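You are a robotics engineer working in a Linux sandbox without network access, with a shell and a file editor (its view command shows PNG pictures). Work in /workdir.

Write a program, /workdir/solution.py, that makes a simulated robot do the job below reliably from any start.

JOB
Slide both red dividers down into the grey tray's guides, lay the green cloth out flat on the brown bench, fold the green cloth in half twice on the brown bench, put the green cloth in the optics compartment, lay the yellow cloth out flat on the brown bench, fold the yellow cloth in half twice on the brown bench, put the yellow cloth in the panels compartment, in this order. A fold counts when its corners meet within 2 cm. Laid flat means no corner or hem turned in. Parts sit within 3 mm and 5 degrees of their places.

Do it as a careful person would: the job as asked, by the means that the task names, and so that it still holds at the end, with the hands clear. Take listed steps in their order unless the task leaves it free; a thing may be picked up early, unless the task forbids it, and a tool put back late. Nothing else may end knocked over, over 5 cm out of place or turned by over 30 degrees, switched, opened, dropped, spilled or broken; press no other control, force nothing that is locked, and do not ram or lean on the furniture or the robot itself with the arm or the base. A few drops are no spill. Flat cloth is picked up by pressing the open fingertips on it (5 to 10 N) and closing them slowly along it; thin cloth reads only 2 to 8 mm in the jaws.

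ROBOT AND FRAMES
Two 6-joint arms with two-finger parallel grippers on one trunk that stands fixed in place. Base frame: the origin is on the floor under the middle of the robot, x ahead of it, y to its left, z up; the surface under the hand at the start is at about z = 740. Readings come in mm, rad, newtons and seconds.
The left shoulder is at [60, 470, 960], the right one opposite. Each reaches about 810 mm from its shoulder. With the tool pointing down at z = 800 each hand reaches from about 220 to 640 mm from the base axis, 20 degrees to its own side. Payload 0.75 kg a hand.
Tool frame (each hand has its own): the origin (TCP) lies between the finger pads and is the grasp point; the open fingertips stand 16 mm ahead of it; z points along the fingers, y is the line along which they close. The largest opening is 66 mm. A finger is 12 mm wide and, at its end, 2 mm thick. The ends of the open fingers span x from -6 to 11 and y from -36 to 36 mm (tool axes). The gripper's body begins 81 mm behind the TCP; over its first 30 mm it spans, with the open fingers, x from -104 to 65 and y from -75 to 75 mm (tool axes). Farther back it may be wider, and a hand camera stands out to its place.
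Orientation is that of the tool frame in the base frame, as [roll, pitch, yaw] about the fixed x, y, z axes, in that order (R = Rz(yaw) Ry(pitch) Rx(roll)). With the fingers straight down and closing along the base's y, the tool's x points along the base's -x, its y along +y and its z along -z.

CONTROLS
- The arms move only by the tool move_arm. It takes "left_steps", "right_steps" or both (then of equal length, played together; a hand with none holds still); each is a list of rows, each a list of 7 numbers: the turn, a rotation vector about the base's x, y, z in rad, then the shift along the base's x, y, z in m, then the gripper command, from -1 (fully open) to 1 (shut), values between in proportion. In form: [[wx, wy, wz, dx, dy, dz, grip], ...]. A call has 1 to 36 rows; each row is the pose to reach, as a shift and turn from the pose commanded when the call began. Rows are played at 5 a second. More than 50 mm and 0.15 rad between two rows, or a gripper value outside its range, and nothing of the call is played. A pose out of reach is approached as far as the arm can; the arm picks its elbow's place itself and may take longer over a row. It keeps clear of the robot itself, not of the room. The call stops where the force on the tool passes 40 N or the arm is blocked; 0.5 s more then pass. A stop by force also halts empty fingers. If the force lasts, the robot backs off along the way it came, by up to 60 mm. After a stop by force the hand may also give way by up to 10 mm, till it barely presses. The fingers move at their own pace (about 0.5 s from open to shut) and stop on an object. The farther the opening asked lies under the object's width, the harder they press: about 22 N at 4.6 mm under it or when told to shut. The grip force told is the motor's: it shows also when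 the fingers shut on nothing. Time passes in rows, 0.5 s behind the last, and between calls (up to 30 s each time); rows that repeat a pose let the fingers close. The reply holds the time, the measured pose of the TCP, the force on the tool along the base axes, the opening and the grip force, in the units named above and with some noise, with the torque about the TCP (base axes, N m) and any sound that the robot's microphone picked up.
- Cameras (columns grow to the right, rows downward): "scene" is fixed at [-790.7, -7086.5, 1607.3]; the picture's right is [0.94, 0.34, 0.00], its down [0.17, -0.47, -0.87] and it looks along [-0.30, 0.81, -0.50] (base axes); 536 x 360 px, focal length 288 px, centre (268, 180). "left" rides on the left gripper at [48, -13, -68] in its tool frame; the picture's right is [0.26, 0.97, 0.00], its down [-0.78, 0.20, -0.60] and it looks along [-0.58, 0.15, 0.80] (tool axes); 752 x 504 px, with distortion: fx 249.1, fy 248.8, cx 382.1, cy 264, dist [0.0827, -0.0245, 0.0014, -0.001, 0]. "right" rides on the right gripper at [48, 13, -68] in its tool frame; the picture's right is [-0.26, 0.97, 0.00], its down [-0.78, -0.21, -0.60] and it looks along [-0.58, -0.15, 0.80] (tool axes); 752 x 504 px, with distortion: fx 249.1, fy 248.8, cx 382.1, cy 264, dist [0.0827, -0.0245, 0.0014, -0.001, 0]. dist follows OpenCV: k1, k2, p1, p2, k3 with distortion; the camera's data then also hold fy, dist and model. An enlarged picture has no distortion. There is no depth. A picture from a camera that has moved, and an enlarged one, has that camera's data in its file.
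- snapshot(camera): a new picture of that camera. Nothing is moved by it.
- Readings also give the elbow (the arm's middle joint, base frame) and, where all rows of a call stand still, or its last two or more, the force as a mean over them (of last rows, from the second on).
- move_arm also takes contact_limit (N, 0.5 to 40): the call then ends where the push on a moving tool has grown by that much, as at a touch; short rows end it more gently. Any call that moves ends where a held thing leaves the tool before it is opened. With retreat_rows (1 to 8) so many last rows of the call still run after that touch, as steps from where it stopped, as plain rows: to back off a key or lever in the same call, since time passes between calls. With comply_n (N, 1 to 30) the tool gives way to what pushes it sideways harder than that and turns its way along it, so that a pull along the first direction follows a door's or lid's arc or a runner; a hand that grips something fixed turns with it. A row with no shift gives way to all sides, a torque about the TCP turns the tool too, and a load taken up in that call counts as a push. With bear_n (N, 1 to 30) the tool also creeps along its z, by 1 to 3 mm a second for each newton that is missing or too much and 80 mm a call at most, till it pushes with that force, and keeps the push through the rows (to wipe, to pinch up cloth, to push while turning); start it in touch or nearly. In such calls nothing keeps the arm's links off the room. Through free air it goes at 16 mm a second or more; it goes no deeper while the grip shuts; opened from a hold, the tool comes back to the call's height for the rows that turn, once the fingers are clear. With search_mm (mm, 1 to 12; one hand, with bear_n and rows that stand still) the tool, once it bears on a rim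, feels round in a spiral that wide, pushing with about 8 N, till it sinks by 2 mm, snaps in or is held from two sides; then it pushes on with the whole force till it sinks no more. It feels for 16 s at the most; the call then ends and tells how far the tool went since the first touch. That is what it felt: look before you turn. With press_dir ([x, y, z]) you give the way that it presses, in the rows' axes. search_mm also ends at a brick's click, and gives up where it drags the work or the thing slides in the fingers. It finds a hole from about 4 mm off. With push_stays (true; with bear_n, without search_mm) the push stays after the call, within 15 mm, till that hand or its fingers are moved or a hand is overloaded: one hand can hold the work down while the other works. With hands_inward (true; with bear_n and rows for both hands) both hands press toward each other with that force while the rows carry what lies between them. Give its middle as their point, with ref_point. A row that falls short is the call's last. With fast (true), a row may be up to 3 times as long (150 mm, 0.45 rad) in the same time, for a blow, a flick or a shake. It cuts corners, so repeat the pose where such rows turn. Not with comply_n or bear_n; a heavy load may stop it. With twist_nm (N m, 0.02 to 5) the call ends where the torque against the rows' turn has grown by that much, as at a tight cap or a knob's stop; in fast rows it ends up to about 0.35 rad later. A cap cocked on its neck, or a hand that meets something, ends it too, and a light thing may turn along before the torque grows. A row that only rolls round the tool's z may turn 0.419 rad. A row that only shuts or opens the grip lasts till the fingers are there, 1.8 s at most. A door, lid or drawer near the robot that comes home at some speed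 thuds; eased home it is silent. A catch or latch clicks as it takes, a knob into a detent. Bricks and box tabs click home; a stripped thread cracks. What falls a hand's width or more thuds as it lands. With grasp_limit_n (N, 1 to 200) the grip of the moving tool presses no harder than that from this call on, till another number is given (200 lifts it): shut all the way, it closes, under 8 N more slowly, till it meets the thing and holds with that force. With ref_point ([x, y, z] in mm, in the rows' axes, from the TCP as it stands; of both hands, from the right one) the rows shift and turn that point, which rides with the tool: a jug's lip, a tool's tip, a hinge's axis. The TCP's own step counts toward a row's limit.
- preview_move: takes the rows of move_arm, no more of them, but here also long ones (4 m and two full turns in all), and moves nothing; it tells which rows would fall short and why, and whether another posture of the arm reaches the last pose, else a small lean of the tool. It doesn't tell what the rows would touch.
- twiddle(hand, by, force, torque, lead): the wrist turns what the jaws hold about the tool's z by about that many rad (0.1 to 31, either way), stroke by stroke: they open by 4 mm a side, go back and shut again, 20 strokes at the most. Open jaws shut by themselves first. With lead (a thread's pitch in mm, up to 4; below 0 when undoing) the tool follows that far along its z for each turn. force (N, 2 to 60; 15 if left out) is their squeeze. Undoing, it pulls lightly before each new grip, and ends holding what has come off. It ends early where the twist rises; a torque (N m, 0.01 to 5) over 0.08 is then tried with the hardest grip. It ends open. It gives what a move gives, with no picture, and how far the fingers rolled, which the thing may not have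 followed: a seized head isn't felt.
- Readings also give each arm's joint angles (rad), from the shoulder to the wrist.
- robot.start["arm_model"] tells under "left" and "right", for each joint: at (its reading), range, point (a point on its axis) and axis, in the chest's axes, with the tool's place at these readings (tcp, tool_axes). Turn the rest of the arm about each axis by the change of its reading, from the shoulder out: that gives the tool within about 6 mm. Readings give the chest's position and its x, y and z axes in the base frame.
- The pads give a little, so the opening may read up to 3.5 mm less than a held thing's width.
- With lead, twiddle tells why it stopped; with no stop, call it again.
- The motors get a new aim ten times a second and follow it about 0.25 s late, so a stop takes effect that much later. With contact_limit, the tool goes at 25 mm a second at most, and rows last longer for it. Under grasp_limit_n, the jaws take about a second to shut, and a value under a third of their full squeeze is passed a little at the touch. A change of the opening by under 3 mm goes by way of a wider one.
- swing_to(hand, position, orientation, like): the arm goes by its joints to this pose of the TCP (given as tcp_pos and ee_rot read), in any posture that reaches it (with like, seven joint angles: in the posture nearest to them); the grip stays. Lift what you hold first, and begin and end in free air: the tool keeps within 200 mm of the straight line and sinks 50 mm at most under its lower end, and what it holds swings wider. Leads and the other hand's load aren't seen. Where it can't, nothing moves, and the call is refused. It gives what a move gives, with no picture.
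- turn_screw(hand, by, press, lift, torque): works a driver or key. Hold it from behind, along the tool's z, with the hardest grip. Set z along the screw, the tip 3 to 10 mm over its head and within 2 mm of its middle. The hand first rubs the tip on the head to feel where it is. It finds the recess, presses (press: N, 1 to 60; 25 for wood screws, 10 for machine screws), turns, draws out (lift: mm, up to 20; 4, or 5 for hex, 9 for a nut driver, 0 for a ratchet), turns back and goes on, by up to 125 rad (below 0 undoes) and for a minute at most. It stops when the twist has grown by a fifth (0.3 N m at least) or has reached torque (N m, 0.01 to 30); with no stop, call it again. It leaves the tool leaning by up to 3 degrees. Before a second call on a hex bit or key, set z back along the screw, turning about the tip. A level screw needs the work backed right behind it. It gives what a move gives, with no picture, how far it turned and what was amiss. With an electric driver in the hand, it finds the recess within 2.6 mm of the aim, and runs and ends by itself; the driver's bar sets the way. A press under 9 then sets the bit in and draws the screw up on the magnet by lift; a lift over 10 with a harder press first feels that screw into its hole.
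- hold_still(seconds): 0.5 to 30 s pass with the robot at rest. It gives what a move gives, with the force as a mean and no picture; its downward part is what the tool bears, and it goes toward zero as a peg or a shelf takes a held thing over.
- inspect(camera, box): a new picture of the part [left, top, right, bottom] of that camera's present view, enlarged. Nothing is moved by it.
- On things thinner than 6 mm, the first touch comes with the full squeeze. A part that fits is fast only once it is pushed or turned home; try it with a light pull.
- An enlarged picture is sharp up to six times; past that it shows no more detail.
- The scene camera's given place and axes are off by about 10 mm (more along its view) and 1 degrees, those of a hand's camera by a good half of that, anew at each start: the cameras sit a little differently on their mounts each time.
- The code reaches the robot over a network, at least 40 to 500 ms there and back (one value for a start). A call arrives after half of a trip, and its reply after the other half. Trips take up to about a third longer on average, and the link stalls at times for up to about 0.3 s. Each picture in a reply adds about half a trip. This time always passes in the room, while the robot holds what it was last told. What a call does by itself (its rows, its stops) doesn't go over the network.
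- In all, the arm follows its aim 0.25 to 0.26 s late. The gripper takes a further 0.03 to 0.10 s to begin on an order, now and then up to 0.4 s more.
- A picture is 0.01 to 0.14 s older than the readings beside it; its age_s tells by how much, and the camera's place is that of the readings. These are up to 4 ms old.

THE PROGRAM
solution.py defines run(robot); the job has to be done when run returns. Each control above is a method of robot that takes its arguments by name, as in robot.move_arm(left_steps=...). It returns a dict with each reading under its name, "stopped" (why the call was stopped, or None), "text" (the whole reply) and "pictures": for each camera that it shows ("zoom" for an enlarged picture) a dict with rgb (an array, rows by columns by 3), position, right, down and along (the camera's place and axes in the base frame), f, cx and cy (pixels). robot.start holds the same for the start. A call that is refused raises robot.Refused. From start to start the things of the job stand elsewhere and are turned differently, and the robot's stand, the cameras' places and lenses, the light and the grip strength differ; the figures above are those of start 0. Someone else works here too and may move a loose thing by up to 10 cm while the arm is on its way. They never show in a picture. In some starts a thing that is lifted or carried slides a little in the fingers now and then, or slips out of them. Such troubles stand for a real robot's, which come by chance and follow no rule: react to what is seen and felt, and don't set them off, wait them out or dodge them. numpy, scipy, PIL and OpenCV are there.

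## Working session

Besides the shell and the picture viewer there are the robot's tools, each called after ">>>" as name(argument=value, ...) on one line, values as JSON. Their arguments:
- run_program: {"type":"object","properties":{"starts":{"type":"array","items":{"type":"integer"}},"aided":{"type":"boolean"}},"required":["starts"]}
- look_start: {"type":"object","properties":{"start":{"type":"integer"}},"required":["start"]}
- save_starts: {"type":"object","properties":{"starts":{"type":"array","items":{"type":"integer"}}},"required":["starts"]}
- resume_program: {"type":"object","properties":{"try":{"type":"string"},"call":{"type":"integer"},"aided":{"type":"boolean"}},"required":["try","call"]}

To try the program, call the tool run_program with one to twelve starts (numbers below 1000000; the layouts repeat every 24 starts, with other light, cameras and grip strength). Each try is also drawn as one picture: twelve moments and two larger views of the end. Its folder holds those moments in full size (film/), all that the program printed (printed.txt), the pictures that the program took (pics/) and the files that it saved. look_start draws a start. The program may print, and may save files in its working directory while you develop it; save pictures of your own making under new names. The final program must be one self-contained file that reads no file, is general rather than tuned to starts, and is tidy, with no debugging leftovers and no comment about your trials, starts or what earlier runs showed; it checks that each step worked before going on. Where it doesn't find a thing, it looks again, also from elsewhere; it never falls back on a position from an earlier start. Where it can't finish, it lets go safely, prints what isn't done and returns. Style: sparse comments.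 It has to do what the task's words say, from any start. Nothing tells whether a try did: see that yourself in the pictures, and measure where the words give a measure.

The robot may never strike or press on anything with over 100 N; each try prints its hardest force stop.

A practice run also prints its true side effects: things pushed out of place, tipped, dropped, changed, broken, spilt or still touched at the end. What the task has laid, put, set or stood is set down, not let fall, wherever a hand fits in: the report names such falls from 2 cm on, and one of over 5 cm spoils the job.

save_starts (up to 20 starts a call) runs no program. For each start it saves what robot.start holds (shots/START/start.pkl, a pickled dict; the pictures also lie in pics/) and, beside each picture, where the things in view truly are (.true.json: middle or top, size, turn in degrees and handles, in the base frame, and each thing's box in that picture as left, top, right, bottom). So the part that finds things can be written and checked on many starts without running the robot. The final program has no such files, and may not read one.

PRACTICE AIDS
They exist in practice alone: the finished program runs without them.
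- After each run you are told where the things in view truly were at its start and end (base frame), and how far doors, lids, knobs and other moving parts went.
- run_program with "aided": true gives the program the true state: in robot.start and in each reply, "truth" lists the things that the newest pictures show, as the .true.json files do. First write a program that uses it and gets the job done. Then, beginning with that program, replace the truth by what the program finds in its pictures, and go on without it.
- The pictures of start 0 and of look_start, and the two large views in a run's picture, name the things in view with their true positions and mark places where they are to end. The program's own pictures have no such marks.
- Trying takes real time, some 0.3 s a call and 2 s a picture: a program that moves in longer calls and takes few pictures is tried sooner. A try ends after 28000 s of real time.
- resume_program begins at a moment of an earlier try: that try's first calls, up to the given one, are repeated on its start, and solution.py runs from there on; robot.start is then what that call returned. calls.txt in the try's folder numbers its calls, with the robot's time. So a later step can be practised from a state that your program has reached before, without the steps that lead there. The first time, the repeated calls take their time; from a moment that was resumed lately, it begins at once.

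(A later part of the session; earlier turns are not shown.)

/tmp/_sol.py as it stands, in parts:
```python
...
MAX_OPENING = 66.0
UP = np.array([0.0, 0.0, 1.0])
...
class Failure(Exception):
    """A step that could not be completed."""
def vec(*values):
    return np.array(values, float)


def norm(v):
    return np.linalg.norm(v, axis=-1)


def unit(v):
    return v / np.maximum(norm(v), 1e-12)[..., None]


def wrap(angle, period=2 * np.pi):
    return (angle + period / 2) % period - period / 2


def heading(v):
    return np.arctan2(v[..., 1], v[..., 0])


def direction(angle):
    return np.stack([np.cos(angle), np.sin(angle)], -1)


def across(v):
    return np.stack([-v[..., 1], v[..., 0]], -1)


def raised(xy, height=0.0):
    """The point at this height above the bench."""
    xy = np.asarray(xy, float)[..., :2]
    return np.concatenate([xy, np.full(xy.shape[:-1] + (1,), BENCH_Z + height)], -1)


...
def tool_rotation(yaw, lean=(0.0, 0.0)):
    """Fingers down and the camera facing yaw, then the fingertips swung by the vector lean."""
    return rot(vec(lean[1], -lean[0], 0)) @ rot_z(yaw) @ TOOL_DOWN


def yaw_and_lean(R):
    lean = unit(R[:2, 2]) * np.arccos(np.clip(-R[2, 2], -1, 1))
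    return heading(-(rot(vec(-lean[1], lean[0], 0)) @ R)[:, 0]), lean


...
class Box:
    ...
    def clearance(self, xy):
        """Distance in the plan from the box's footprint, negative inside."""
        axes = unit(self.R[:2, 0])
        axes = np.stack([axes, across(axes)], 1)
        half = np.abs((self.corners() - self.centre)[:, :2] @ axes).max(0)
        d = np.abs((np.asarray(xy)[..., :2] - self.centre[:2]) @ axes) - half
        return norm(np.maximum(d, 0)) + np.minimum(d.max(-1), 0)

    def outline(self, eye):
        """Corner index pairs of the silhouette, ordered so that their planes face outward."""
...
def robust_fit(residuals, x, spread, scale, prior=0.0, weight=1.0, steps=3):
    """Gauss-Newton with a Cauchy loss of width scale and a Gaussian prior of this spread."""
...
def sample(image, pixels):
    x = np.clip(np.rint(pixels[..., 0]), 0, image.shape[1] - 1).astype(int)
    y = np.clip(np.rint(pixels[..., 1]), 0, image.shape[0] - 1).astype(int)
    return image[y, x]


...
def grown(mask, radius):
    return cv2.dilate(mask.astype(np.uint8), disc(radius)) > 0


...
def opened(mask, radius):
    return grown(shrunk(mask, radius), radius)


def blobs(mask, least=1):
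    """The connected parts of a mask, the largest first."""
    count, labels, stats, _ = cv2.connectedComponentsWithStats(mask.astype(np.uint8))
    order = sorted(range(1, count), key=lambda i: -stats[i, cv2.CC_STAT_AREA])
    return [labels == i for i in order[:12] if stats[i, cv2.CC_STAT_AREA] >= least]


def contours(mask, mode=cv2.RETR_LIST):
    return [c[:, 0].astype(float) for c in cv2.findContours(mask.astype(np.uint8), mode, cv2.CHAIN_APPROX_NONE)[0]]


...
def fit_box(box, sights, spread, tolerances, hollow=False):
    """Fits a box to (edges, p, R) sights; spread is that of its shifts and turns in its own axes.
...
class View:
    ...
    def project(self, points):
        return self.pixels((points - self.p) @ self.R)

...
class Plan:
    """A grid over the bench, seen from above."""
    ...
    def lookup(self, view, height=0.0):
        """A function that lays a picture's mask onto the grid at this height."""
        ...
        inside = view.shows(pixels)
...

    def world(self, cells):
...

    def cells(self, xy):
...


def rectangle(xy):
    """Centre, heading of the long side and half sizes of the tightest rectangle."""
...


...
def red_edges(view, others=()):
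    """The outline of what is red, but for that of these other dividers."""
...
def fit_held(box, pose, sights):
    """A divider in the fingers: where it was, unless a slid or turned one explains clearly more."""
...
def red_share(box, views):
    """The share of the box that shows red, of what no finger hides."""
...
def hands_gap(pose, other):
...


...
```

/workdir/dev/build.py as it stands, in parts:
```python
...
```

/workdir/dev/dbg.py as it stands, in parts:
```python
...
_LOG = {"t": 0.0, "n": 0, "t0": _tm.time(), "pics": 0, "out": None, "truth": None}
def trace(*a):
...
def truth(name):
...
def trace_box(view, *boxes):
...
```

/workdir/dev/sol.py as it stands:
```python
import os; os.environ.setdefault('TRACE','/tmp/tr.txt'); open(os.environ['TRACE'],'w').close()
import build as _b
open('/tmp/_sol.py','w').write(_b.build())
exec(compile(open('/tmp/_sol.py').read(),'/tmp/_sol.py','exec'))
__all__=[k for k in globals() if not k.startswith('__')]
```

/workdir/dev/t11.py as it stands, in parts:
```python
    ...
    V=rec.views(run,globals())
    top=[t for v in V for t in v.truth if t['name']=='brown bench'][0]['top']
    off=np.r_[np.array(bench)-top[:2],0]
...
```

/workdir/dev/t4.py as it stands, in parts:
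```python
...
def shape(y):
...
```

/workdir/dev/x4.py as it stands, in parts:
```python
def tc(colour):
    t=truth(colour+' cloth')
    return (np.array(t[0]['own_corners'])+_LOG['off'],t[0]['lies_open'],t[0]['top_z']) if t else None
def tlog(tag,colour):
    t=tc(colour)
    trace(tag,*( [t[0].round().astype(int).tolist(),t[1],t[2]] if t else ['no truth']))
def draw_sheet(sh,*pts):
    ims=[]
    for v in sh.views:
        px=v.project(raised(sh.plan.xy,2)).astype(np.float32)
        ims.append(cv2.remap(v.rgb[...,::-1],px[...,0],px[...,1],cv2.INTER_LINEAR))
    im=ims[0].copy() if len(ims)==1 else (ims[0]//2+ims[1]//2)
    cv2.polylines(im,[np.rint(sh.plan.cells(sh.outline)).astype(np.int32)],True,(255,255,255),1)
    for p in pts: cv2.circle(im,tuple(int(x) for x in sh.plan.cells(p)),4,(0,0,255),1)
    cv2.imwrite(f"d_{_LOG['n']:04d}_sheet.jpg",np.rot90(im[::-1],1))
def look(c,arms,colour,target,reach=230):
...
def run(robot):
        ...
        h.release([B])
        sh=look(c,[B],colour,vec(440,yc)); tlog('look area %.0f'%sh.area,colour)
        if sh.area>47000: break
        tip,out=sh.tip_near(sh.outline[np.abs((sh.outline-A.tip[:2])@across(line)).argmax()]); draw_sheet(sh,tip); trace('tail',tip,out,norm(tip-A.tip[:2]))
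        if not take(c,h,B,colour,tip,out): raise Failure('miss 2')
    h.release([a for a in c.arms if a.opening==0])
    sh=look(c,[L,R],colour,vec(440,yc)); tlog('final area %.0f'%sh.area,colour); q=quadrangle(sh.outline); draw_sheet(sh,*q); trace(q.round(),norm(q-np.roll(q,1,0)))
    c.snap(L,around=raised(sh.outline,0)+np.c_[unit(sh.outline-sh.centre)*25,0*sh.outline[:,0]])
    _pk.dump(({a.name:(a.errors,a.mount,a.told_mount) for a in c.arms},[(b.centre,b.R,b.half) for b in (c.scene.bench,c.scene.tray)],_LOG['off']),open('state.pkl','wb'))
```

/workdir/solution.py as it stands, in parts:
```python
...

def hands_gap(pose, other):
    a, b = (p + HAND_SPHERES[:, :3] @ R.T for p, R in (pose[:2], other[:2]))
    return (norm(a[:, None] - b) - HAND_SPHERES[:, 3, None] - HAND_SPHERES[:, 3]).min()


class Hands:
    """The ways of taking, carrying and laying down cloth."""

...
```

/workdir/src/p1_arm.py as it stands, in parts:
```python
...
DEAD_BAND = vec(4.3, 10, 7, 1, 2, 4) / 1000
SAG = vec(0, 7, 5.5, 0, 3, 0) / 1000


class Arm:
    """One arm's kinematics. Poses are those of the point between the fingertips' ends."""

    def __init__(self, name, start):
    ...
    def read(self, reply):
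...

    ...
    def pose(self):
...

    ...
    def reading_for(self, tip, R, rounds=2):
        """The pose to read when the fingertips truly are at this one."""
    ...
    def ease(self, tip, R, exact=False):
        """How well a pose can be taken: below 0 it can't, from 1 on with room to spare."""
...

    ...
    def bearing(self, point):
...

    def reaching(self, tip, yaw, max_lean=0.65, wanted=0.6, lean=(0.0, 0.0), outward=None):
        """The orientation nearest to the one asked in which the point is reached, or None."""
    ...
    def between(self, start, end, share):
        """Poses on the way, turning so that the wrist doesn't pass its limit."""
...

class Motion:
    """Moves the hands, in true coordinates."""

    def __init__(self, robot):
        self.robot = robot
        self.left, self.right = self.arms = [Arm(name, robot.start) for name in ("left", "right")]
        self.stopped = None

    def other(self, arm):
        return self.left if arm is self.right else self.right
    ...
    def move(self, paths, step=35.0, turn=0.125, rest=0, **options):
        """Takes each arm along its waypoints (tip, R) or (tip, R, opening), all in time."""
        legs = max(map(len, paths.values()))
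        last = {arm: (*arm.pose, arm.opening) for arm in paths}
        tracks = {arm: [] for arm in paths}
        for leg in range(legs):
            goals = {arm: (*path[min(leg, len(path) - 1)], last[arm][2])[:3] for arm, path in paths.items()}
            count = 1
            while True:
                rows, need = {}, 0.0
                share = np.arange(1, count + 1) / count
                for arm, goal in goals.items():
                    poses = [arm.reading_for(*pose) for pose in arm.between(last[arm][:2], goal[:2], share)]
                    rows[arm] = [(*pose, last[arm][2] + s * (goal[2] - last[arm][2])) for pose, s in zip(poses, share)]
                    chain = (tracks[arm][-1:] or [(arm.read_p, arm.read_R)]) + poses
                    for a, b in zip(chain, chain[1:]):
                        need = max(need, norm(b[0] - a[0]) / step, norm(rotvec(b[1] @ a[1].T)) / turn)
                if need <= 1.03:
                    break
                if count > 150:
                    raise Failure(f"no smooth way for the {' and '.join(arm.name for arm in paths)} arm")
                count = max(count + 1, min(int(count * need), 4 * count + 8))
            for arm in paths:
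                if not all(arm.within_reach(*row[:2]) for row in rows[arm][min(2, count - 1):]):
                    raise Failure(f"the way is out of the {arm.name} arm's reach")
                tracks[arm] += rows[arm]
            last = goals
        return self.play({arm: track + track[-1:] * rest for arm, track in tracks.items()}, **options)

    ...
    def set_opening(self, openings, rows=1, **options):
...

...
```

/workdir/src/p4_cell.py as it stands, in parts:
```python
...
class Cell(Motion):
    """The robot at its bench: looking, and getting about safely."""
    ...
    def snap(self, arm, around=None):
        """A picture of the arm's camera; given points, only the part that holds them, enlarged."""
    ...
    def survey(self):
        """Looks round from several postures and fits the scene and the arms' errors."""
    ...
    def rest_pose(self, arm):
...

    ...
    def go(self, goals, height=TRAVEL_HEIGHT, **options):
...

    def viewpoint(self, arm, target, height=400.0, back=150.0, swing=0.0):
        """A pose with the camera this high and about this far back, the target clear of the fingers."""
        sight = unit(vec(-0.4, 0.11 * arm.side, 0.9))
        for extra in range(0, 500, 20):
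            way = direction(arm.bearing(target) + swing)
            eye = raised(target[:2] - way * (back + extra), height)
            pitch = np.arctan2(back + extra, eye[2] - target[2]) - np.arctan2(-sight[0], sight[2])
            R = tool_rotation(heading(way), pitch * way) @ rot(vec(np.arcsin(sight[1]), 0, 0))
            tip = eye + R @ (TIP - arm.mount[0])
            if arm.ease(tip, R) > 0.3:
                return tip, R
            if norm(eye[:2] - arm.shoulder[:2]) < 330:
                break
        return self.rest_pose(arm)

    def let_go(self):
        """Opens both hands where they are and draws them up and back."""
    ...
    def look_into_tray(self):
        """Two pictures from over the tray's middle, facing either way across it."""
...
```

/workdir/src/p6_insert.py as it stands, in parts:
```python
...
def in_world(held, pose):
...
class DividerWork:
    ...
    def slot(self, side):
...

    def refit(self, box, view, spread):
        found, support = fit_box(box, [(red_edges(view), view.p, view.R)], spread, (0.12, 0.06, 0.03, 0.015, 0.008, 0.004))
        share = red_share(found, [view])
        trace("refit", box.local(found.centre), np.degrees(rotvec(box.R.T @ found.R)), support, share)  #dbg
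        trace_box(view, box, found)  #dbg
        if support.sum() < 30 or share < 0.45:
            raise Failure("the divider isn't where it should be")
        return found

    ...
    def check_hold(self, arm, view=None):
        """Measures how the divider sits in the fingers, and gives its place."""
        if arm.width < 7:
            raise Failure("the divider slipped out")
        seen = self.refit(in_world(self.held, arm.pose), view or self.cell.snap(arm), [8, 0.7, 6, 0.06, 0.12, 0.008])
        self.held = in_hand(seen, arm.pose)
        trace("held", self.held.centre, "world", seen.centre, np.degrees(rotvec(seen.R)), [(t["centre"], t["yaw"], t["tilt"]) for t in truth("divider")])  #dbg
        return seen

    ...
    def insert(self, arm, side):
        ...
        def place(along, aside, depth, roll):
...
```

View /tmp/a.png

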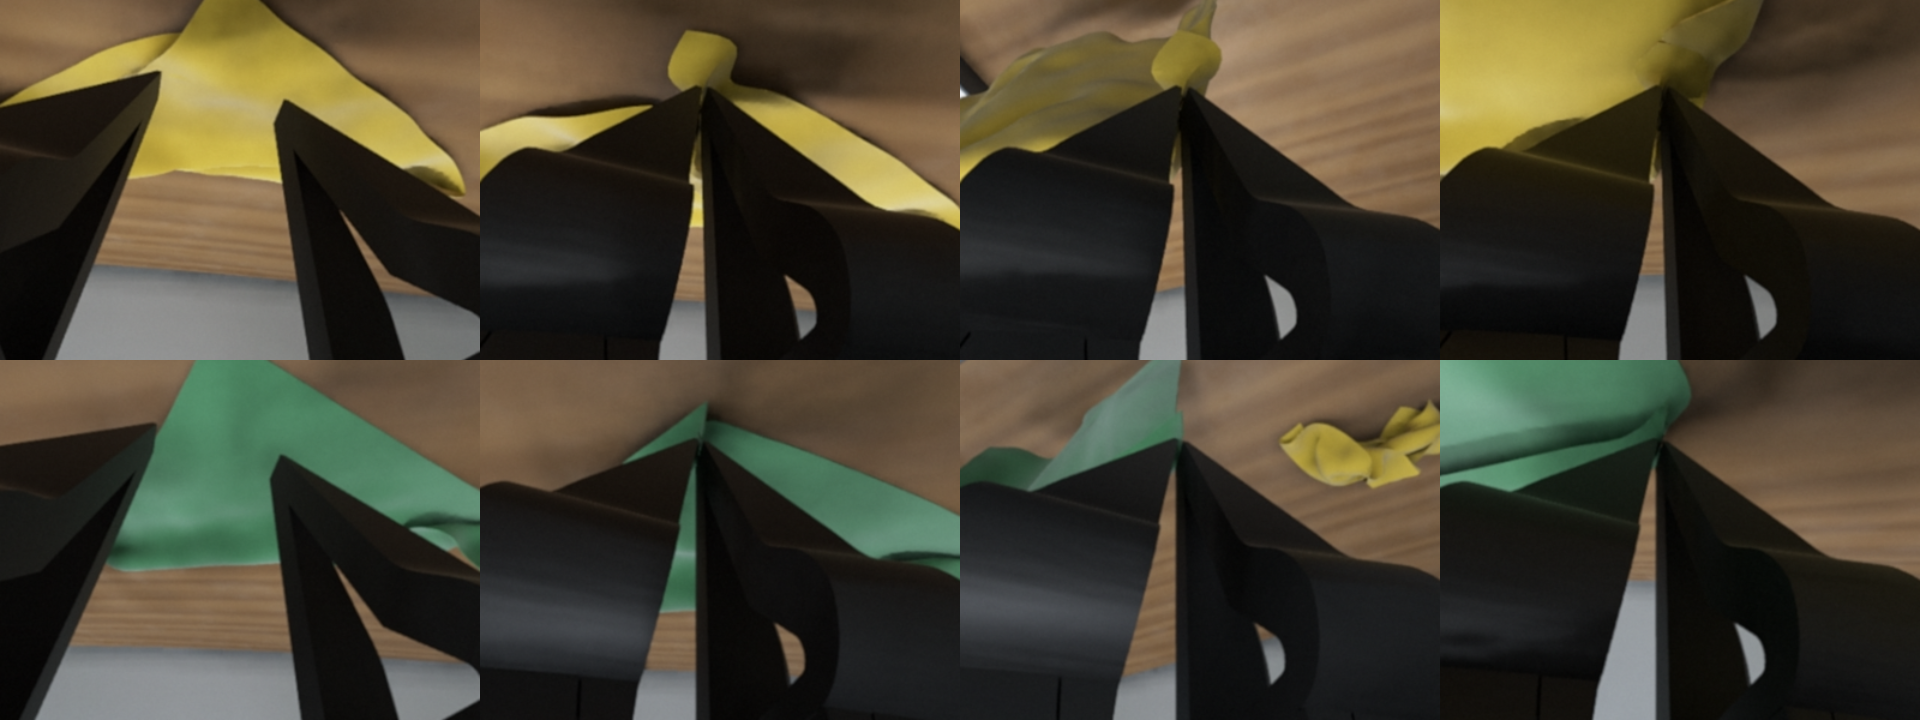

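```bash
cd /workdir; python3 - <<'E'
import re
def sub(f,a,b,n=1):
    s=open(f).read(); assert s.count(a)>=1,(f,a); open(f,'w').write(s.replace(a,b) if n==0 else s.replace(a,b,n))
# hands gap into the motion layer
sub('src/p1_arm.py','''SAG = vec(0, 7, 5.5, 0, 3, 0) / 1000
''','''SAG = vec(0, 7, 5.5, 0, 3, 0) / 1000

# Spheres round a hand, from its fingertips: centre and radius.
HAND_SPHERES = np.array([[0, 0, -15, 25], [0, 25, -60, 33], [0, -25, -60, 33], [0, 50, -108, 30], [0, -50, -108, 30],
                         [-75, 0, -112, 35], [42, 0, -92, 28], [0, 0, -115, 50], [0, 0, -170, 45], [0, 0, -216, 45]], float)
''')
sub('src/p1_arm.py','''class Motion:
''','''def hands_gap(pose, other):
    a, b = (p + HAND_SPHERES[:, :3] @ R.T for p, R in (pose[:2], other[:2]))
    return (norm(a[:, None] - b) - HAND_SPHERES[:, 3, None] - HAND_SPHERES[:, 3]).min()


class Motion:
''')
sub('src/p1_arm.py','''        tracks = {arm: [] for arm in paths}
        for leg''','''        tracks = {arm: [] for arm in paths}
        least_gap = min(8, hands_gap(self.left.pose, self.right.pose) - 2)
        for leg''')
sub('src/p1_arm.py','''                rows, need = {}, 0.0
''','''                rows, need, ways = {}, 0.0, {arm: [arm.pose] * count for arm in self.arms}
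''')
sub('src/p1_arm.py','''                    poses = [arm.reading_for(*pose) for pose in arm.between(last[arm][:2], goal[:2], share)]
''','''                    ways[arm] = arm.between(last[arm][:2], goal[:2], share)
                    poses = [arm.reading_for(*pose) for pose in ways[arm]]
''')
sub('src/p1_arm.py','''            for arm in paths:
                if not all(arm.within''','''            if min(map(hands_gap, *ways.values())) < least_gap:
                raise Failure("the hands would meet")
            for arm in paths:
                if not all(arm.within''')
sub('src/p4_cell.py','''    def viewpoint(self, arm, target, height=400.0, back=150.0, swing=0.0):''','''    def viewpoint(self, arm, target, height=430.0, back=230.0):''')
sub('src/p4_cell.py','''sight = unit(vec(-0.4, 0.11 * arm.side, 0.9))''','''sight = unit(vec(-0.17, 0.11 * arm.side, 0.98))''')
sub('src/p4_cell.py','''arm.bearing(target) + swing''','''arm.bearing(target)''')
# in-hand fit
sub('src/p6_insert.py','''    def refit(self, box, view, spread):
        found, support = fit_box(box, [(red_edges(view), view.p, view.R)], spread, (0.12, 0.06, 0.03, 0.015, 0.008, 0.004))
''','''    def others(self):
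        return self.loose + [self.slot(side) for side in (1, -1) if side not in self.empty]

    def refit(self, box, view, spread):
        found, support = fit_box(box, [(red_edges(view, self.others()), view.p, view.R)], spread,
                                 (0.12, 0.06, 0.03, 0.015, 0.008, 0.004))
''')
sub('src/p6_insert.py','''        seen = self.refit(in_world(self.held, arm.pose), view or self.cell.snap(arm), [8, 0.7, 6, 0.06, 0.12, 0.008])
''','''        view = view or self.cell.snap(arm)
        seen = fit_held(in_world(self.held, arm.pose), arm.pose, [(red_edges(view, self.others()), view.p, view.R)])
        trace_box(view, in_world(self.held, arm.pose), seen)  #dbg
        if red_share(seen, [view]) < 0.45:
            raise Failure("the divider has turned in the fingers")
''')
E
cat > src/p7_sheet.py <<'E'
CLOTH_SIDE = 258.0


class Tip:
    """A point that stands out of a silhouette."""

    def __init__(self, index, xy, outward, angle):
        self.index, self.xy, self.outward, self.angle = index, xy, outward, angle
        # Where a fold crosses a hem the outline is blunt; a corner is square or sharper.
        self.cornerness = np.clip((2.2 - angle) / 0.55, 0.05, 1)


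class Sheet:
    """A cloth's silhouette on the bench, with its outline anticlockwise at every mm."""

    def __init__(self, views, colour, centre, reach=380.0, cell=1.5, height=2.0):
        self.views, self.plan = views, Plan(centre, reach, cell)
        cloth, bare = np.zeros((2,) + self.plan.xy.shape[:2], bool)
        for view in views:
            masks, laid = view.masks(), self.plan.lookup(view, height)
            cloth |= laid(masks[colour])
            bare |= laid(masks["wood"] & ~masks[colour])
        parts = blobs(opened(cloth & ~bare, 1), 300 / cell ** 2)
        if not parts:
            raise Failure(f"the {colour} cloth isn't in sight")
        self.mask = parts[0]
        self.outline = evenly_spaced(self.plan.world(max(contours(self.mask, cv2.RETR_EXTERNAL), key=len)[::-1]))
        self.sure = sample(grown(bare, 5 / cell), self.plan.cells(self.outline))
        self.points = self.plan.xy[self.mask]
        self.centre, self.area = self.points.mean(0), len(self.points) * cell ** 2

    def tips(self):
        """The outline's convex points, the sharpest first."""
        loop, tips = self.outline, []
        chords = [(np.roll(loop, span, 0) - loop, np.roll(loop, -span, 0) - loop) for span in (14, 28)]
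        angles = np.mean([(heading(back) - heading(on)) % (2 * np.pi) for back, on in chords], 0)
        for i in np.argsort(angles):
            if angles[i] > 2.5 and len(tips) > 1:
                break
            if all(abs(wrap(i - tip.index, len(loop))) > 35 for tip in tips):
                tips.append(Tip(i, loop[i], -unit(unit(chords[1][0][i]) + unit(chords[1][1][i])), angles[i]))
        return tips

    def waviness(self, a, b):
        """How far the outline strays from the straight line, from one tip on to another."""
        part = np.roll(self.outline, -a.index, 0)[:(b.index - a.index) % len(self.outline)]
        return np.abs((part - a.xy) @ across(unit(b.xy - a.xy))).max()


def evenly_spaced(loop):
    loop = gaussian_filter1d(loop, 1.0, axis=0, mode="wrap")
    loop = np.vstack([loop, loop[:1]])
    way = np.r_[0, np.cumsum(norm(np.diff(loop, axis=0)))]
    at = np.arange(0, way[-1])
    return np.stack([np.interp(at, way, loop[:, 0]), np.interp(at, way, loop[:, 1])], 1)


def quadrangle(outline):
    """The corners of the four lines that follow an outline best: far left, near left, near right, far right."""
    centre, yaw, half = rectangle(outline)
    if abs(yaw) > np.pi / 4:
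        yaw, half = wrap(yaw, np.pi / 2), half[::-1]
    lines = []
    for k in range(4):
        normal = direction(yaw + k * np.pi / 2)
        along, out = (outline - centre) @ across(normal), (outline - centre) @ normal
        keep = (np.abs(along) < 0.85 * half[1 - k % 2]) & (out > 0.6 * half[k % 2])
        x = vec(half[k % 2], 0)
        for scale in (10, 4, 2):
            x = robust_fit(lambda y: out[keep] - y[0] - y[1] * along[keep], x, [50, 0.3], scale, prior=x)
        lines.append(np.r_[normal - x[1] * across(normal), x[0]])
    return np.array([centre + np.linalg.solve([a[:2], b[:2]], [a[2], b[2]]) for a, b in zip(lines, lines[1:] + lines[:1])])


def side_lengths(corners):
    return norm(np.roll(corners, -1, 0) - corners)


def hang_length(view, colour, top):
    """How far a cloth hangs below the point that holds it."""
    parts = blobs(view.masks()[colour], 60)
    if not parts:
        raise Failure(f"the {colour} cloth isn't in sight")
    rays, facing = view.rays(np.vstack(contours(parts[0]))) @ view.R.T, unit((top - view.p) * [1, 1, 0])
    points = view.p + rays * ((top - view.p) @ facing / np.maximum(rays @ facing, 1e-3))[:, None]
    return top[2] - points[:, 2].min()
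E
cat > src/p8_hands.py <<'E'
PRESS_DEPTH = 6.0


class Hands:
    """The ways of taking, carrying and laying down cloth."""

    def __init__(self, cell):
        self.cell = cell

    def pinch_poses(self, arm, xy, facing, stiffness):
        """Costs and poses with the jaws level, closing across the heading facing where that is in reach."""
        tip, options = raised(xy), []
        for yaw in facing + np.arange(24) * np.pi / 12:
            for lean in (0, 0.15, -0.15, 0.3, -0.3, 0.45, -0.45, 0.6, -0.6):
                cost = stiffness * abs(wrap(yaw - facing, np.pi)) + 1.5 * abs(lean) + 0.15 * abs(wrap(yaw - arm.bearing(tip)))
                R = tool_rotation(yaw, lean * direction(yaw))
                if cost < 2.5 and min(arm.ease(tip, R), arm.ease(tip + 45 * UP, R)) > 0.25 \
                        and self.clear_of_tray(tip, R):
                    options.append((cost, tip, R))
        return sorted(options, key=lambda option: option[0])

    def clear_of_tray(self, tip, R):
        fingers = tip + np.array([[x, y, z] for y in (-28, 28) for x, z in ((0, 0), (-20, -50), (20, -50))]) @ R.T
        return self.cell.scene.tray.clearance(fingers).min() > 6

    def plan_pinch(self, spots, stiffness=1.0):
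        """The cost of the best poses for {arm: (xy, facing)} that keep the hands apart, and these; or None."""
        left, right = (self.pinch_poses(arm, *spots[arm], stiffness)[:40] if arm in spots
                       else [(0, *self.cell.rest_pose(arm))] for arm in self.cell.arms)
        for a, b in sorted(((a, b) for a in left for b in right), key=lambda pair: pair[0][0] + pair[1][0]):
            if hands_gap(a[1:], b[1:]) > 25:
                poses = {self.cell.left: a[1:], self.cell.right: b[1:]}
                return a[0] + b[0], {arm: poses[arm] for arm in spots}
        return None

    def hover(self, poses, opening):
        goals = {arm: self.cell.rest_pose(arm) for arm in self.cell.arms}
        goals.update({arm: (tip + 45 * UP, R, opening) for arm, (tip, R) in poses.items()})
        self.cell.go(goals, height=90, rest=1)

    def pinch(self, poses, opening, depth=PRESS_DEPTH):
        """Presses the open fingertips down, closes them along the bench and lifts a little."""
        paths = {arm: [(tip + 15 * UP, R, opening), (tip + 4 * UP, R), (tip - depth * UP, R), (tip - depth * UP, R)]
                 + [(tip - depth * UP, R, w) for w in np.linspace(opening, 0, 7)[1:]]
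                 + [(tip - depth * UP, R), (tip + 4 * UP, R), (tip + 16 * UP, R)] for arm, (tip, R) in poses.items()}
        self.cell.move(paths, step=16)
        trace("pinch", [(arm.name, arm.width, arm.tip - poses[arm][0], np.degrees(yaw_and_lean(poses[arm][1])[0]).round(), norm(yaw_and_lean(poses[arm][1])[1]).round(2)) for arm in poses])  #dbg
        self.check_hold(poses)

    @staticmethod
    def check_hold(arms):
        for arm in arms:
            if not 0.7 < arm.width < 14:
                raise Failure(f"the {arm.name} hand doesn't hold the cloth")

    @staticmethod
    def held_pose(arm, tip, yaw, lean=(0.0, 0.0)):
        R = arm.reaching(tip, yaw, max_lean=0.95, lean=lean)
        if R is None:
            raise Failure(f"the cloth is out of the {arm.name} hand's reach")
        return tip, R

    def release(self, arms, opening=30, away=(0.0, 0.0)):
        """Opens the fingers and draws them out along themselves, then up."""
        self.cell.set_opening({arm: opening for arm in arms}, rows=3)
        paths = {}
        for arm in arms:
            tip, R = arm.pose
            out = tip - 25 * R[:, 2] + np.r_[away, 0]
            paths[arm] = [(out, R), self.held_pose(arm, out + 45 * UP, *yaw_and_lean(R))]
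        self.cell.move(paths, step=15)

    def pair_poses(self, middle, span, yaws, turn=0.0, lean=(0.0, 0.0)):
        """Both hands this far apart, the left one at left when turn is 0, their fingers leaning inward."""
        way = across(direction(turn))
        return {arm: self.held_pose(arm, middle + np.r_[way, 0] * arm.side * span / 2, yaws[arm],
                                    np.array(lean) - way * arm.side * np.interp(span, [140, 230], [0.45, 0.15]))
                for arm in self.cell.arms}

    def move_pair(self, steps, **options):
        self.cell.move({arm: [poses[arm] for poses in steps] for arm in self.cell.arms}, **options)

    def lift_pair(self, middle):
        """Carries what both hands hold to hang across the robot's front; gives the hands' yaws there."""
        left, right = arms = self.cell.arms
        start, span = (left.tip + right.tip) / 2, norm(left.tip - right.tip)
        turn = wrap(heading(left.tip - right.tip) - np.pi / 2)
        now = {arm: arm.bearing(arm.tip) + wrap(yaw_and_lean(arm.pose[1])[0] - arm.bearing(arm.tip)) for arm in arms}
        rise = {arm: self.held_pose(arm, raised(arm.tip, 70), *yaw_and_lean(arm.pose[1])) for arm in arms}
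        for kept in (1, 0.6, 0.3, 0):
            yaws = {arm: arm.side * np.clip(arm.side * kept * (now[arm] - turn), -2.9, 1.7) for arm in arms}
            with suppress(Failure):
                steps = [self.pair_poses(start + (middle - start) * vec(share, share, high), span,
                                         {arm: now[arm] + share * (yaws[arm] - now[arm]) for arm in arms}, turn * (1 - share))
                         for share, high in ((0.15, 0.6), (0.45, 0.9), (0.75, 1), (1, 1))]
                self.move_pair([rise] + steps, step=26)
                trace("lifted", kept, np.degrees([turn, *yaws.values()]), span, left.width, right.width)  #dbg
                return yaws
        raise Failure("the hands can't lift the cloth together")

    def stretch(self):
        """Draws the hands apart step by step till the cloth holds them back; gives their distance."""
        left, right = arms = self.cell.arms
        way, span = unit(left.tip - right.tip), norm(left.tip - right.tip)
        spans = [span]  #dbg
        for _ in range(14):
            self.cell.move({arm: [(arm.tip + arm.side * 9 * way, arm.pose[1])] for arm in arms}, step=5)
            before, span = span, norm(left.tip - right.tip)
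            spans.append(span)  #dbg
            if span - before < 9 or span > 1.45 * CLOTH_SIDE or min(left.width, right.width) < 0.7:
                break
        self.cell.move({arm: [(arm.tip - arm.side * (18 - span + before) / 2 * way, arm.pose[1])] for arm in arms})
        trace("stretch", np.array(spans).round(), norm(left.tip - right.tip), left.width, right.width)  #dbg
        return norm(left.tip - right.tip)
E
cat > src/p9_cloth.py <<'E'
class ClothWork:
    """Spreads, folds and stows one cloth."""

    def __init__(self, cell, colour, views):
        self.cell, self.colour, self.hands = cell, colour, Hands(cell)
        bench, tray = cell.scene.bench, cell.scene.tray
        self.edge = bench.corners()[:, 0].min()
        # The middle of the flat cloth.
        self.place = vec(max(self.edge + 25, 280) + CLOTH_SIDE / 2,
                         max(tray.corners()[:, 1].max() + 45 + CLOTH_SIDE / 2, 20))
        self.where = Sheet(views, colour, bench.centre, reach=(400, 650), cell=4, height=10).centre
        self.random = np.random.default_rng(0)
        self.hem = dict(inside=14, aside=10, opening=22, slant=0, height=5, lean=0.0, turn=0.0)

    def look(self, reach=230):
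        """The cloth as both cameras see it from above."""
        cell = self.cell
        for _ in range(3):
            target = raised(self.where)
            cell.go({arm: (*cell.viewpoint(arm, target), MAX_OPENING) for arm in cell.arms}, rest=1)
            around = raised(self.where + reach * direction(np.arange(8) * np.pi / 4))
            sheet = Sheet([cell.snap(arm, around if reach < 400 else None) for arm in cell.arms], self.colour, self.where)
            inside = norm(sheet.outline - self.where).max() < reach + 10
            self.where = sheet.centre
            if inside or sheet.sure.mean() > 0.97:
                break
            reach = 400
        trace_sheet(self, sheet)  #dbg
        return sheet

    def take(self, poses, opening):
        self.hands.hover(poses, opening)
        self.hands.pinch(poses, opening)

    def tip_spot(self, tip):
        return tip.xy - 15 * tip.outward, heading(tip.outward)

    def hem_spot(self, corner, along, inward):
        """Where to pinch a corner by the hem that runs along from it."""
        hem = self.hem
        return (corner + hem["aside"] * along + hem["inside"] * inward,
                heading(np.cos(hem["slant"]) * along + np.sin(hem["slant"]) * inward))

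    def on_bench(self, xy):
        return self.cell.scene.bench.clearance(xy) < -22 and xy[0] > 262

    def choose_pair(self, sheet, doubt):
        """Poses at the two tips most likely to be the ends of one hem, the opening, and if that hem is straight."""
        tips, options = [tip for tip in sheet.tips() if sheet.sure[tip.index]][:7], []
        for a in tips:
            for b in tips:
                length = norm(b.xy - a.xy)
                if length < 125:
                    continue
                along, straight = unit(b.xy - a.xy), sheet.waviness(a, b) < 14 and abs(length - CLOTH_SIDE) < 22
                spots = [self.tip_spot(a), self.tip_spot(b)]
                worth = 0.4 + 0.6 * length / CLOTH_SIDE
                clean = straight and min(a.angle, b.angle) > 1.25
                if straight:
                    worth = 4 - (sheet.waviness(a, b) + abs(length - CLOTH_SIDE)) / 20 - 2 * np.abs(vec(a.angle, b.angle) - 1.65).max()
                    if clean:
                        spots = [self.hem_spot(a.xy, along, across(along)), self.hem_spot(b.xy, -along, across(along))]
                elif length > 1.1 * CLOTH_SIDE:
                    # Off the diagonal, the other two corners come to hang apart.
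                    i = (b.index + self.random.choice([-60, 60])) % len(sheet.outline)
                    hem = unit(sheet.outline[(i + 10) % len(sheet.outline)] - sheet.outline[i - 10])
                    spots[1], worth = (sheet.outline[i] + 12 * across(hem), heading(hem)), 0.45
                worth *= a.cornerness * b.cornerness * np.exp(doubt * self.random.normal())
                if all(self.on_bench(xy) for xy, _ in spots):
                    options.append((worth, spots, clean, length))
        for worth, spots, clean, length in sorted(options, key=lambda option: -option[0])[:6]:
            plans = [self.hands.plan_pinch(dict(zip(self.cell.arms, order)), 3 if clean else 1)
                     for order in (spots, spots[::-1]) if unit(order[0][0] - order[1][0])[1] > -0.35]
            if any(plans):
                trace("pair", worth, length, clean, np.array([xy for xy, _ in spots]).round().tolist())  #dbg
                return min(filter(None, plans), key=lambda plan: plan[0])[1], self.hem["opening"] if clean else 36, clean
        return None

    def lay(self, poses, opening, clean):
        """Lifts the cloth with both hands and lays it down toward the robot."""
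        cell, hands = self.cell, self.hands
        self.take(poses, opening)
        trace_cloth(self, "pinched")  #dbg
        near = self.place - [CLOTH_SIDE / 2 - 10, 0]
        yaws = hands.lift_pair(raised(near + [CLOTH_SIDE + 15, 0], CLOTH_SIDE + 15))
        hands.check_hold(poses)
        span = norm(cell.left.tip - cell.right.tip)
        if not clean or span < CLOTH_SIDE - 2 * self.hem["aside"] - 8:
            span = hands.stretch()
        near[1] = max(near[1], cell.scene.tray.corners()[:, 1].max() + 45 + span / 2)
        way = [(CLOTH_SIDE + 15, CLOTH_SIDE + 15, 0), (CLOTH_SIDE, CLOTH_SIDE - 25, 0), (130, 110, 0.3), (45, 32, 1), (15, 12, 1), (0, self.hem["height"], 1)]
        hands.move_pair([hands.pair_poses(raised(near + [back, 0], height), span,
                                          {arm: yaws[arm] + share * arm.side * self.hem["turn"] * clean for arm in yaws},
                                          lean=(share * self.hem["lean"], 0)) for back, height, share in way], step=18, rest=1)
        trace_cloth(self, "laid")  #dbg
        hands.release(cell.arms)
        self.where = self.place

    def lift_by_tip(self, sheet, arm):
        """Takes a tip with one hand and lifts the cloth clear of the bench."""
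        for tip in sorted(sheet.tips(), key=lambda tip: -tip.cornerness * norm(tip.xy - sheet.centre) * self.random.uniform(1, 1.3)):
            plan = self.on_bench(self.tip_spot(tip)[0]) and self.hands.plan_pinch({arm: self.tip_spot(tip)})
            if plan:
                break
        else:
            raise Failure(f"the {self.colour} cloth is out of reach")
        self.take(plan[1], 38)
        inward = arm.shoulder[:2] + direction(arm.bearing(arm.tip)) * np.clip(norm((arm.tip - arm.shoulder)[:2]), 330, 560)
        self.cell.move({arm: [self.hands.held_pose(arm, raised(arm.tip, 170), *yaw_and_lean(arm.pose[1])),
                              self.hands.held_pose(arm, raised(inward, 365), arm.bearing(arm.tip))]}, step=30)
        self.hands.check_hold([arm])

    def hang_over(self, arm, xy):
        """Brings the hanging cloth over this place; gives its length."""
        cell, other = self.cell, self.cell.other(arm)
        top = raised(xy, 365)
        cell.move({arm: [self.hands.held_pose(arm, top, arm.bearing(top))],
                   other: [(*cell.viewpoint(other, raised(xy, 110), height=300, back=350), MAX_OPENING)]}, step=30, rest=3)
        length = np.clip(hang_length(cell.snap(other), self.colour, arm.tip), 170, 360)
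        trace("hang", length)  #dbg
        return length

    def draw_out(self, sheet):
        """Lifts the cloth with one hand and lays it out in a line that both hands reach."""
        arm = self.cell.left if sheet.centre[1] > -60 else self.cell.right
        self.lift_by_tip(sheet, arm)
        way = vec(0, arm.side)
        start = vec(self.place[0] - 10, self.place[1] - 90 if arm is self.cell.left else 120)
        length = self.hang_over(arm, start)
        path = [(0, min(length + 15, 365)), (25, length - 20), (0.6 * length, 0.42 * length), (length, 30), (length + 25, 6)]
        self.cell.move({arm: [self.hands.held_pose(arm, raised(start + way * far, height), arm.bearing(start))
                              for far, height in path]}, step=22, rest=1)
        self.hands.release([arm])
        self.where = start + way * (length / 2 + 25)

    def make_room(self, other_cloth):
        """Moves this cloth out of the way of the work on the other one."""
        cell, arm = self.cell, self.cell.left
        zones = [Box(raised(self.place), np.eye(3), [160, 175, 1]), Box(raised(self.place + [-10, 130]), np.eye(3), [70, 200, 1])]
        sheet = self.look()
        if min(zone.clearance(sheet.outline).min() for zone in zones) > 15:
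            return
        grid = Plan(cell.scene.bench.centre, (350, 600), 15).xy.reshape(-1, 2)
        grid = grid[np.abs(norm(grid - arm.shoulder[:2]) - 500) < 140]
        room = np.min([zone.clearance(grid) for zone in zones] + [norm(grid - other_cloth) - 90, -cell.scene.bench.clearance(grid)], 0)
        goal = grid[np.argmax(np.minimum(room, 150) - 0.05 * norm(grid - self.place))]
        trace("park", goal, room.max())  #dbg
        self.lift_by_tip(sheet, arm)
        cell.move({arm: [self.hands.held_pose(arm, raised(goal, height), arm.bearing(goal)) for height in (365, 365, 365, 200, 25)]}, step=22, rest=1)
        self.hands.release([arm])
        self.where = goal

    def flatness(self, sheet):
        corners = quadrangle(sheet.outline)
        gaps = norm(sheet.outline[:, None] - corners).min(0)
        return corners, side_lengths(corners), gaps

    def spread(self, least=0.93):
        for attempt in range(14):
            sheet = self.look()
            corners, sides, gaps = self.flatness(sheet)
            if sheet.area > least * CLOTH_SIDE ** 2:
                return sheet
            try:
                choice = self.choose_pair(sheet, 0.08 * attempt) if attempt % 6 else None
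                if choice:
                    self.lay(*choice)
                else:
                    self.draw_out(sheet)
            except Failure as failure:
                trace("FAIL", failure)  #dbg
                self.put_down()
        raise Failure(f"the {self.colour} cloth doesn't lie flat")

    def put_down(self):
        """Lowers whatever the hands hold to the bench, and lets go."""
        cell = self.cell
        holding = [arm for arm in cell.arms if arm.opening == 0 and arm.width > 0.7]
        if holding:
            self.where = np.mean([arm.tip[:2] for arm in holding], 0)
            with suppress(Failure):
                cell.move({arm: [self.hands.held_pose(arm, raised(arm.tip, 12), *yaw_and_lean(arm.pose[1]))] for arm in holding}, step=22)
        cell.let_go()

    def fold(self, spots, middle, way):
        """Takes the cloth at {arm: spot} and turns it over the line through middle, toward way."""
        cell, hands, hem = self.cell, self.hands, self.hem
        plan = hands.plan_pinch(spots, 3)
        if not plan:
            raise Failure(f"the {self.colour} cloth's hem is out of reach")
        poses = plan[1]
        self.take(poses, hem["opening"])
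        trace_cloth(self, "fold pinched")  #dbg
        paths = {}
        for arm, (tip, R) in poses.items():
            half = (middle - tip[:2]) @ way
            yaw, lean = yaw_and_lean(R)
            arc = [(0.25, 0.24 * half), (0.6, 0.55 * half), (1, 0.8 * half), (1.4, 0.55 * half), (1.75, 0.24 * half), (2, hem["height"])]
            paths[arm] = [hands.held_pose(arm, raised(tip[:2] + way * far * half, height), yaw + far / 2 * arm.side * hem["turn"] * (len(spots) - 1),
                                          lean - way * hem["lean"] * far / 2) for far, height in arc]
        cell.move(paths, step=14, rest=1)
        trace_cloth(self, "fold laid")  #dbg
        hands.check_hold(poses)
        hands.release(list(poses))

    def first_fold(self, corners):
        far_left, near_left, near_right, far_right = corners
        way, along = unit(near_left + near_right - far_left - far_right), unit(far_right - far_left)
        self.fold({self.cell.left: self.hem_spot(far_left, along, way), self.cell.right: self.hem_spot(far_right, -along, way)},
                  corners.mean(0), way)
        self.where = corners.mean(0) + way * CLOTH_SIDE / 4

    def second_fold(self, corners, share):
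        far_left, near_left, near_right, far_right = corners
        way = unit(near_right + far_right - near_left - far_left)
        spot = near_left + share * (far_left - near_left) + self.hem["inside"] * way
        self.fold({self.cell.left: (spot, heading(far_left - near_left))}, corners.mean(0), way)
        self.where = corners.mean(0) + way * CLOTH_SIDE / 4

    def stow(self, corners, goal, mode):
        cell, hands, arm = self.cell, self.hands, self.cell.right
        middle = corners.mean(0)
        if mode == "corner":
            way = unit(corners[2] - middle)
            spot, facing, length = corners[2] - 30 * way, heading(way), 150
        elif mode == "right":
            way = unit(corners[2] + corners[3] - 2 * middle)
            spot, facing, length = (corners[2] + corners[3]) / 2 - 20 * way, heading(across(way)), 110
        else:
            way = unit(corners[1] + corners[2] - 2 * middle)
            spot, facing, length = (corners[1] + corners[2]) / 2 - 20 * way, heading(across(way)), 110
        plan = hands.plan_pinch({arm: (spot, facing)}, 3)
        self.take(plan[1], 44)
        trace_cloth(self, "stow pinched")  #dbg
        yaw = yaw_and_lean(arm.pose[1])[0]
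        end = goal + spot - middle
        path = [(spot - way * 0.3 * length, 0.6 * length), (spot - way * 0.8 * length, length + 15), (spot - way * 0.8 * length, length + 70),
                (end - way * (length + 5), length + 70), (end - way * (length + 5), length + 70), (end - way * (length + 5), length + 12)]
        cell.move({arm: [hands.held_pose(arm, raised(xy, height), yaw) for xy, height in path]}, step=18, rest=1)
        trace_cloth(self, "stow hanging")  #dbg
        hands.check_hold([arm])
        path = [(end - way * 0.85 * length, 0.85 * length), (end - way * 0.4 * length, 0.42 * length), (end - way * 12, 25), (end, 14)]
        cell.move({arm: [hands.held_pose(arm, raised(xy, height), yaw) for xy, height in path]}, step=12, rest=1)
        trace_cloth(self, "stow laid")  #dbg
        hands.release([arm], 24)
E
cat >> dev/dbg.py <<'E'
def true_cloth(colour):
    t = truth(colour + ' cloth')
    return (np.array(t[0]['own_corners']) + _LOG.get('off', 0), t[0]['lies_open'], t[0]['top_z']) if t else None
def trace_truth(tag, colour):
    t = true_cloth(colour)
    trace(tag, *([(t[0] - [0, 0, 740]).round().astype(int).tolist(), t[1], t[2] - 740] if t else ['no truth']))
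def trace_cloth(work, tag):
    if not _LOG.get('aided'): return
    c = work.cell
    arms = [a for a in c.arms if a.opening == 0] or c.arms
    c.snap(arms[0])
    trace_truth(tag + ' ' + ' '.join(f"{a.name[0]}{(a.tip - [0, 0, 740]).round().astype(int).tolist()}w{a.width}" for a in arms), work.colour)
def trace_sheet(work, sh):
    ims = []
    for v in sh.views:
        px = v.project(raised(sh.plan.xy, 2)).astype(np.float32)
        ims.append(cv2.remap(v.rgb[..., ::-1], px[..., 0], px[..., 1], cv2.INTER_LINEAR))
    im = np.max(ims, 0).copy()
    cv2.polylines(im, [np.rint(sh.plan.cells(sh.outline)).astype(np.int32)], True, (255, 255, 255), 1)
    for t in sh.tips()[:7]: cv2.circle(im, tuple(int(x) for x in sh.plan.cells(t.xy)), int(2 + 4 * t.cornerness), (0, 0, 255), 1)
    t = true_cloth(work.colour)
    if t:
        for p in t[0]: cv2.drawMarker(im, tuple(int(x) for x in sh.plan.cells(p)), (255, 0, 0), cv2.MARKER_CROSS, 7, 1)
    cx, cy = np.clip(sh.plan.cells(sh.centre).astype(int), 150, im.shape[0] - 150)
    cv2.imwrite(f"d_{_LOG['n']:04d}_sheet.jpg", np.rot90(im[cy - 150:cy + 150, cx - 150:cx + 150][::-1], 1))
    try:
        q = quadrangle(sh.outline)
        trace(f"look {work.colour} area {sh.area / 258 ** 2:.3f} sure {sh.sure.mean():.2f} sides", side_lengths(q).round(), 'gaps', norm(sh.outline[:, None] - q).min(0).round(1), q.round().astype(int).tolist())
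    except Exception as e: trace('look', sh.area, repr(e))
    trace_truth('   truth', work.colour)
def trace_start(robot, c):
    b = [t for t in robot.start.get('truth', []) if t['name'] == 'brown bench']
    _LOG['aided'] = 'truth' in robot.start
    if b: _LOG['off'] = np.r_[c.scene.bench.centre[:2] - b[0]['top'][:2], 0]
    _pk.dump(({a.name: (a.errors, a.mount, a.told_mount) for a in c.arms}, [(b.centre, b.R, b.half) for b in (c.scene.bench, c.scene.tray)], _LOG.get('off')), open('state.pkl', 'wb'))
E
cat > dev/x5.py <<'E'
VARIANTS={'A':dict(inside=11,aside=11,opening=36,slant=0.785,turn=0),
          'B':dict(inside=8,aside=8,opening=26,slant=0.785,turn=0),
          'C':dict(inside=14,aside=10,opening=22,slant=0,turn=0),
          'D':dict(inside=6,aside=10,opening=28,slant=0,turn=0),
          'E':dict(inside=6,aside=6,opening=28,slant=-0.785,turn=0)}
def run(robot):
    st=int(_os.getcwd().split('start')[-1])
    c=Cell(robot); views=c.survey(); trace_start(robot,c)
    views=[views[i] for i in (0,1,8,9,14,15,16,17)]
    DividerWork(c,views).run()
    c.let_go()
    g,y=ClothWork(c,'green',views),ClothWork(c,'yellow',views)
    y.make_room(g.where)
    sheet=g.spread(0.85)
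    names=list(VARIANTS); names=names[st%5:]+names[:st%5]
    for k,n in enumerate(names):
        g.hem.update(VARIANTS[n],height=[4,12][(k+st)%2],lean=[0,0.4][(k//2+st)%2]); trace('VARIANT',n,g.hem)
        try:
            q=quadrangle(sheet.outline); along=unit(q[3]-q[0]); way=across(along)*-1
            plan=g.hands.plan_pinch({c.left:g.hem_spot(q[0],along,way),c.right:g.hem_spot(q[3],-along,way)},3)
            g.lay(plan[1],g.hem['opening'],True)
        except Failure as f: trace('FAIL',f); g.put_down()
        g.hem.update(VARIANTS['A'])
        sheet=g.look()
        if sheet.area<0.8*258**2: sheet=g.spread(0.85)
    n='ACDBAD'[st%6]; g.hem.update(VARIANTS[n],height=7,lean=0.3); trace('FOLD',n)
    g.first_fold(quadrangle(sheet.outline)); sheet=g.look(190)
    g.hem.update([dict(inside=16,opening=28),dict(inside=10,opening=40)][st%2],height=10,lean=0); trace('FOLD2',g.hem)
    g.second_fold(quadrangle(sheet.outline),[0.5,0.35,0.42][st%3]); sheet=g.look(150)
    t=c.scene.tray; goal=min([t.centre[:2]+s*112*t.R[:2,0] for s in (1,-1)],key=lambda p:p[0]*(1 if st%2 else -1))
    g.stow(quadrangle(sheet.outline),goal,['corner','right','near'][st%3])
    c.look_into_tray(); trace_truth('END','green'); c.let_go()
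E
python3 dev/build.py dev/x5.py
cat > dev/t12.py <<'E'
import sys,pickle,time; sys.path.insert(0,'/workdir/dev')
from sol import *
import sol,rec
d='017_start2'; V=rec.views(d,vars(sol))
for v in V[-3:-2]+V[-4:-3]+V[-9:-8]:
    t=time.time(); sh=Sheet([v],'yellow',(450,80)); 
    o=sh.outline; print(v.id,time.time()-t,'orient',np.cross(o-o.mean(0),np.roll(o,-1,0)-o).sum()/2,sh.area,[(t.xy.round(),t.outward.round(1),round(np.degrees(t.angle))) for t in sh.tips()],quadrangle(o).round())
E
cd dev && python3 t12.py
```

```text
built 1888 lines
122 0.05613589286804199 orient 57542.66421403202 58243.5 [(array([583., -68.]), array([ 0.1, -1. ]), 53), (array([577., 165.]), array([1. , 0.2]), 104), (array([386., 220.]), array([-0.6,  0.8]), 113), (array([390., -39.]), array([-0.4, -0.9]), 132), (array([605., 120.]), array([0.7, 0.7]), 136), (array([547., 200.]), array([0.5, 0.9]), 140)] [[651. 182.]
 [376. 231.]
 [369. -36.]
 [600. -50.]]
118 0.046080827713012695 orient 57064.75522029459 57755.25 [(array([601., -48.]), array([ 0.7, -0.7]), 93), (array([578., 165.]), array([1. , 0.2]), 103), (array([385., 220.]), array([-0.7,  0.8]), 111), (array([371., -19.]), array([-0.9, -0.4]), 131), (array([547., 201.]), array([0.5, 0.9]), 138), (array([605., 119.]), array([0.8, 0.6]), 139)] [[622. 188.]
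 [374. 230.]
 [370. -36.]
 [606. -48.]]
103 0.04276299476623535 orient 26542.11027847111 27114.75 [(array([627., 188.]), array([1. , 0.1]), 61), (array([ 584., -114.]), array([ 0.1, -1. ]), 105), (array([593., 211.]), array([0.1, 1. ]), 105), (array([615., 118.]), array([0.9, 0.5]), 110), (array([472.,  50.]), array([-1. , -0.1]), 119)] [[ 617.  204.]
 [ 519.  158.]
 [ 468.   22.]
 [ 605. -142.]]/workdir/dev/t12.py:7: DeprecationWarning: Arrays of 2-dimensional vectors are deprecated. Use arrays of 3-dimensional vectors instead. (deprecated in NumPy 2.0)
  o=sh.outline; print(v.id,time.time()-t,'orient',np.cross(o-o.mean(0),np.roll(o,-1,0)-o).sum()/2,sh.area,[(t.xy.round(),t.outward.round(1),round(np.degrees(t.angle))) for t in sh.tips()],quadrangle(o).round())
```

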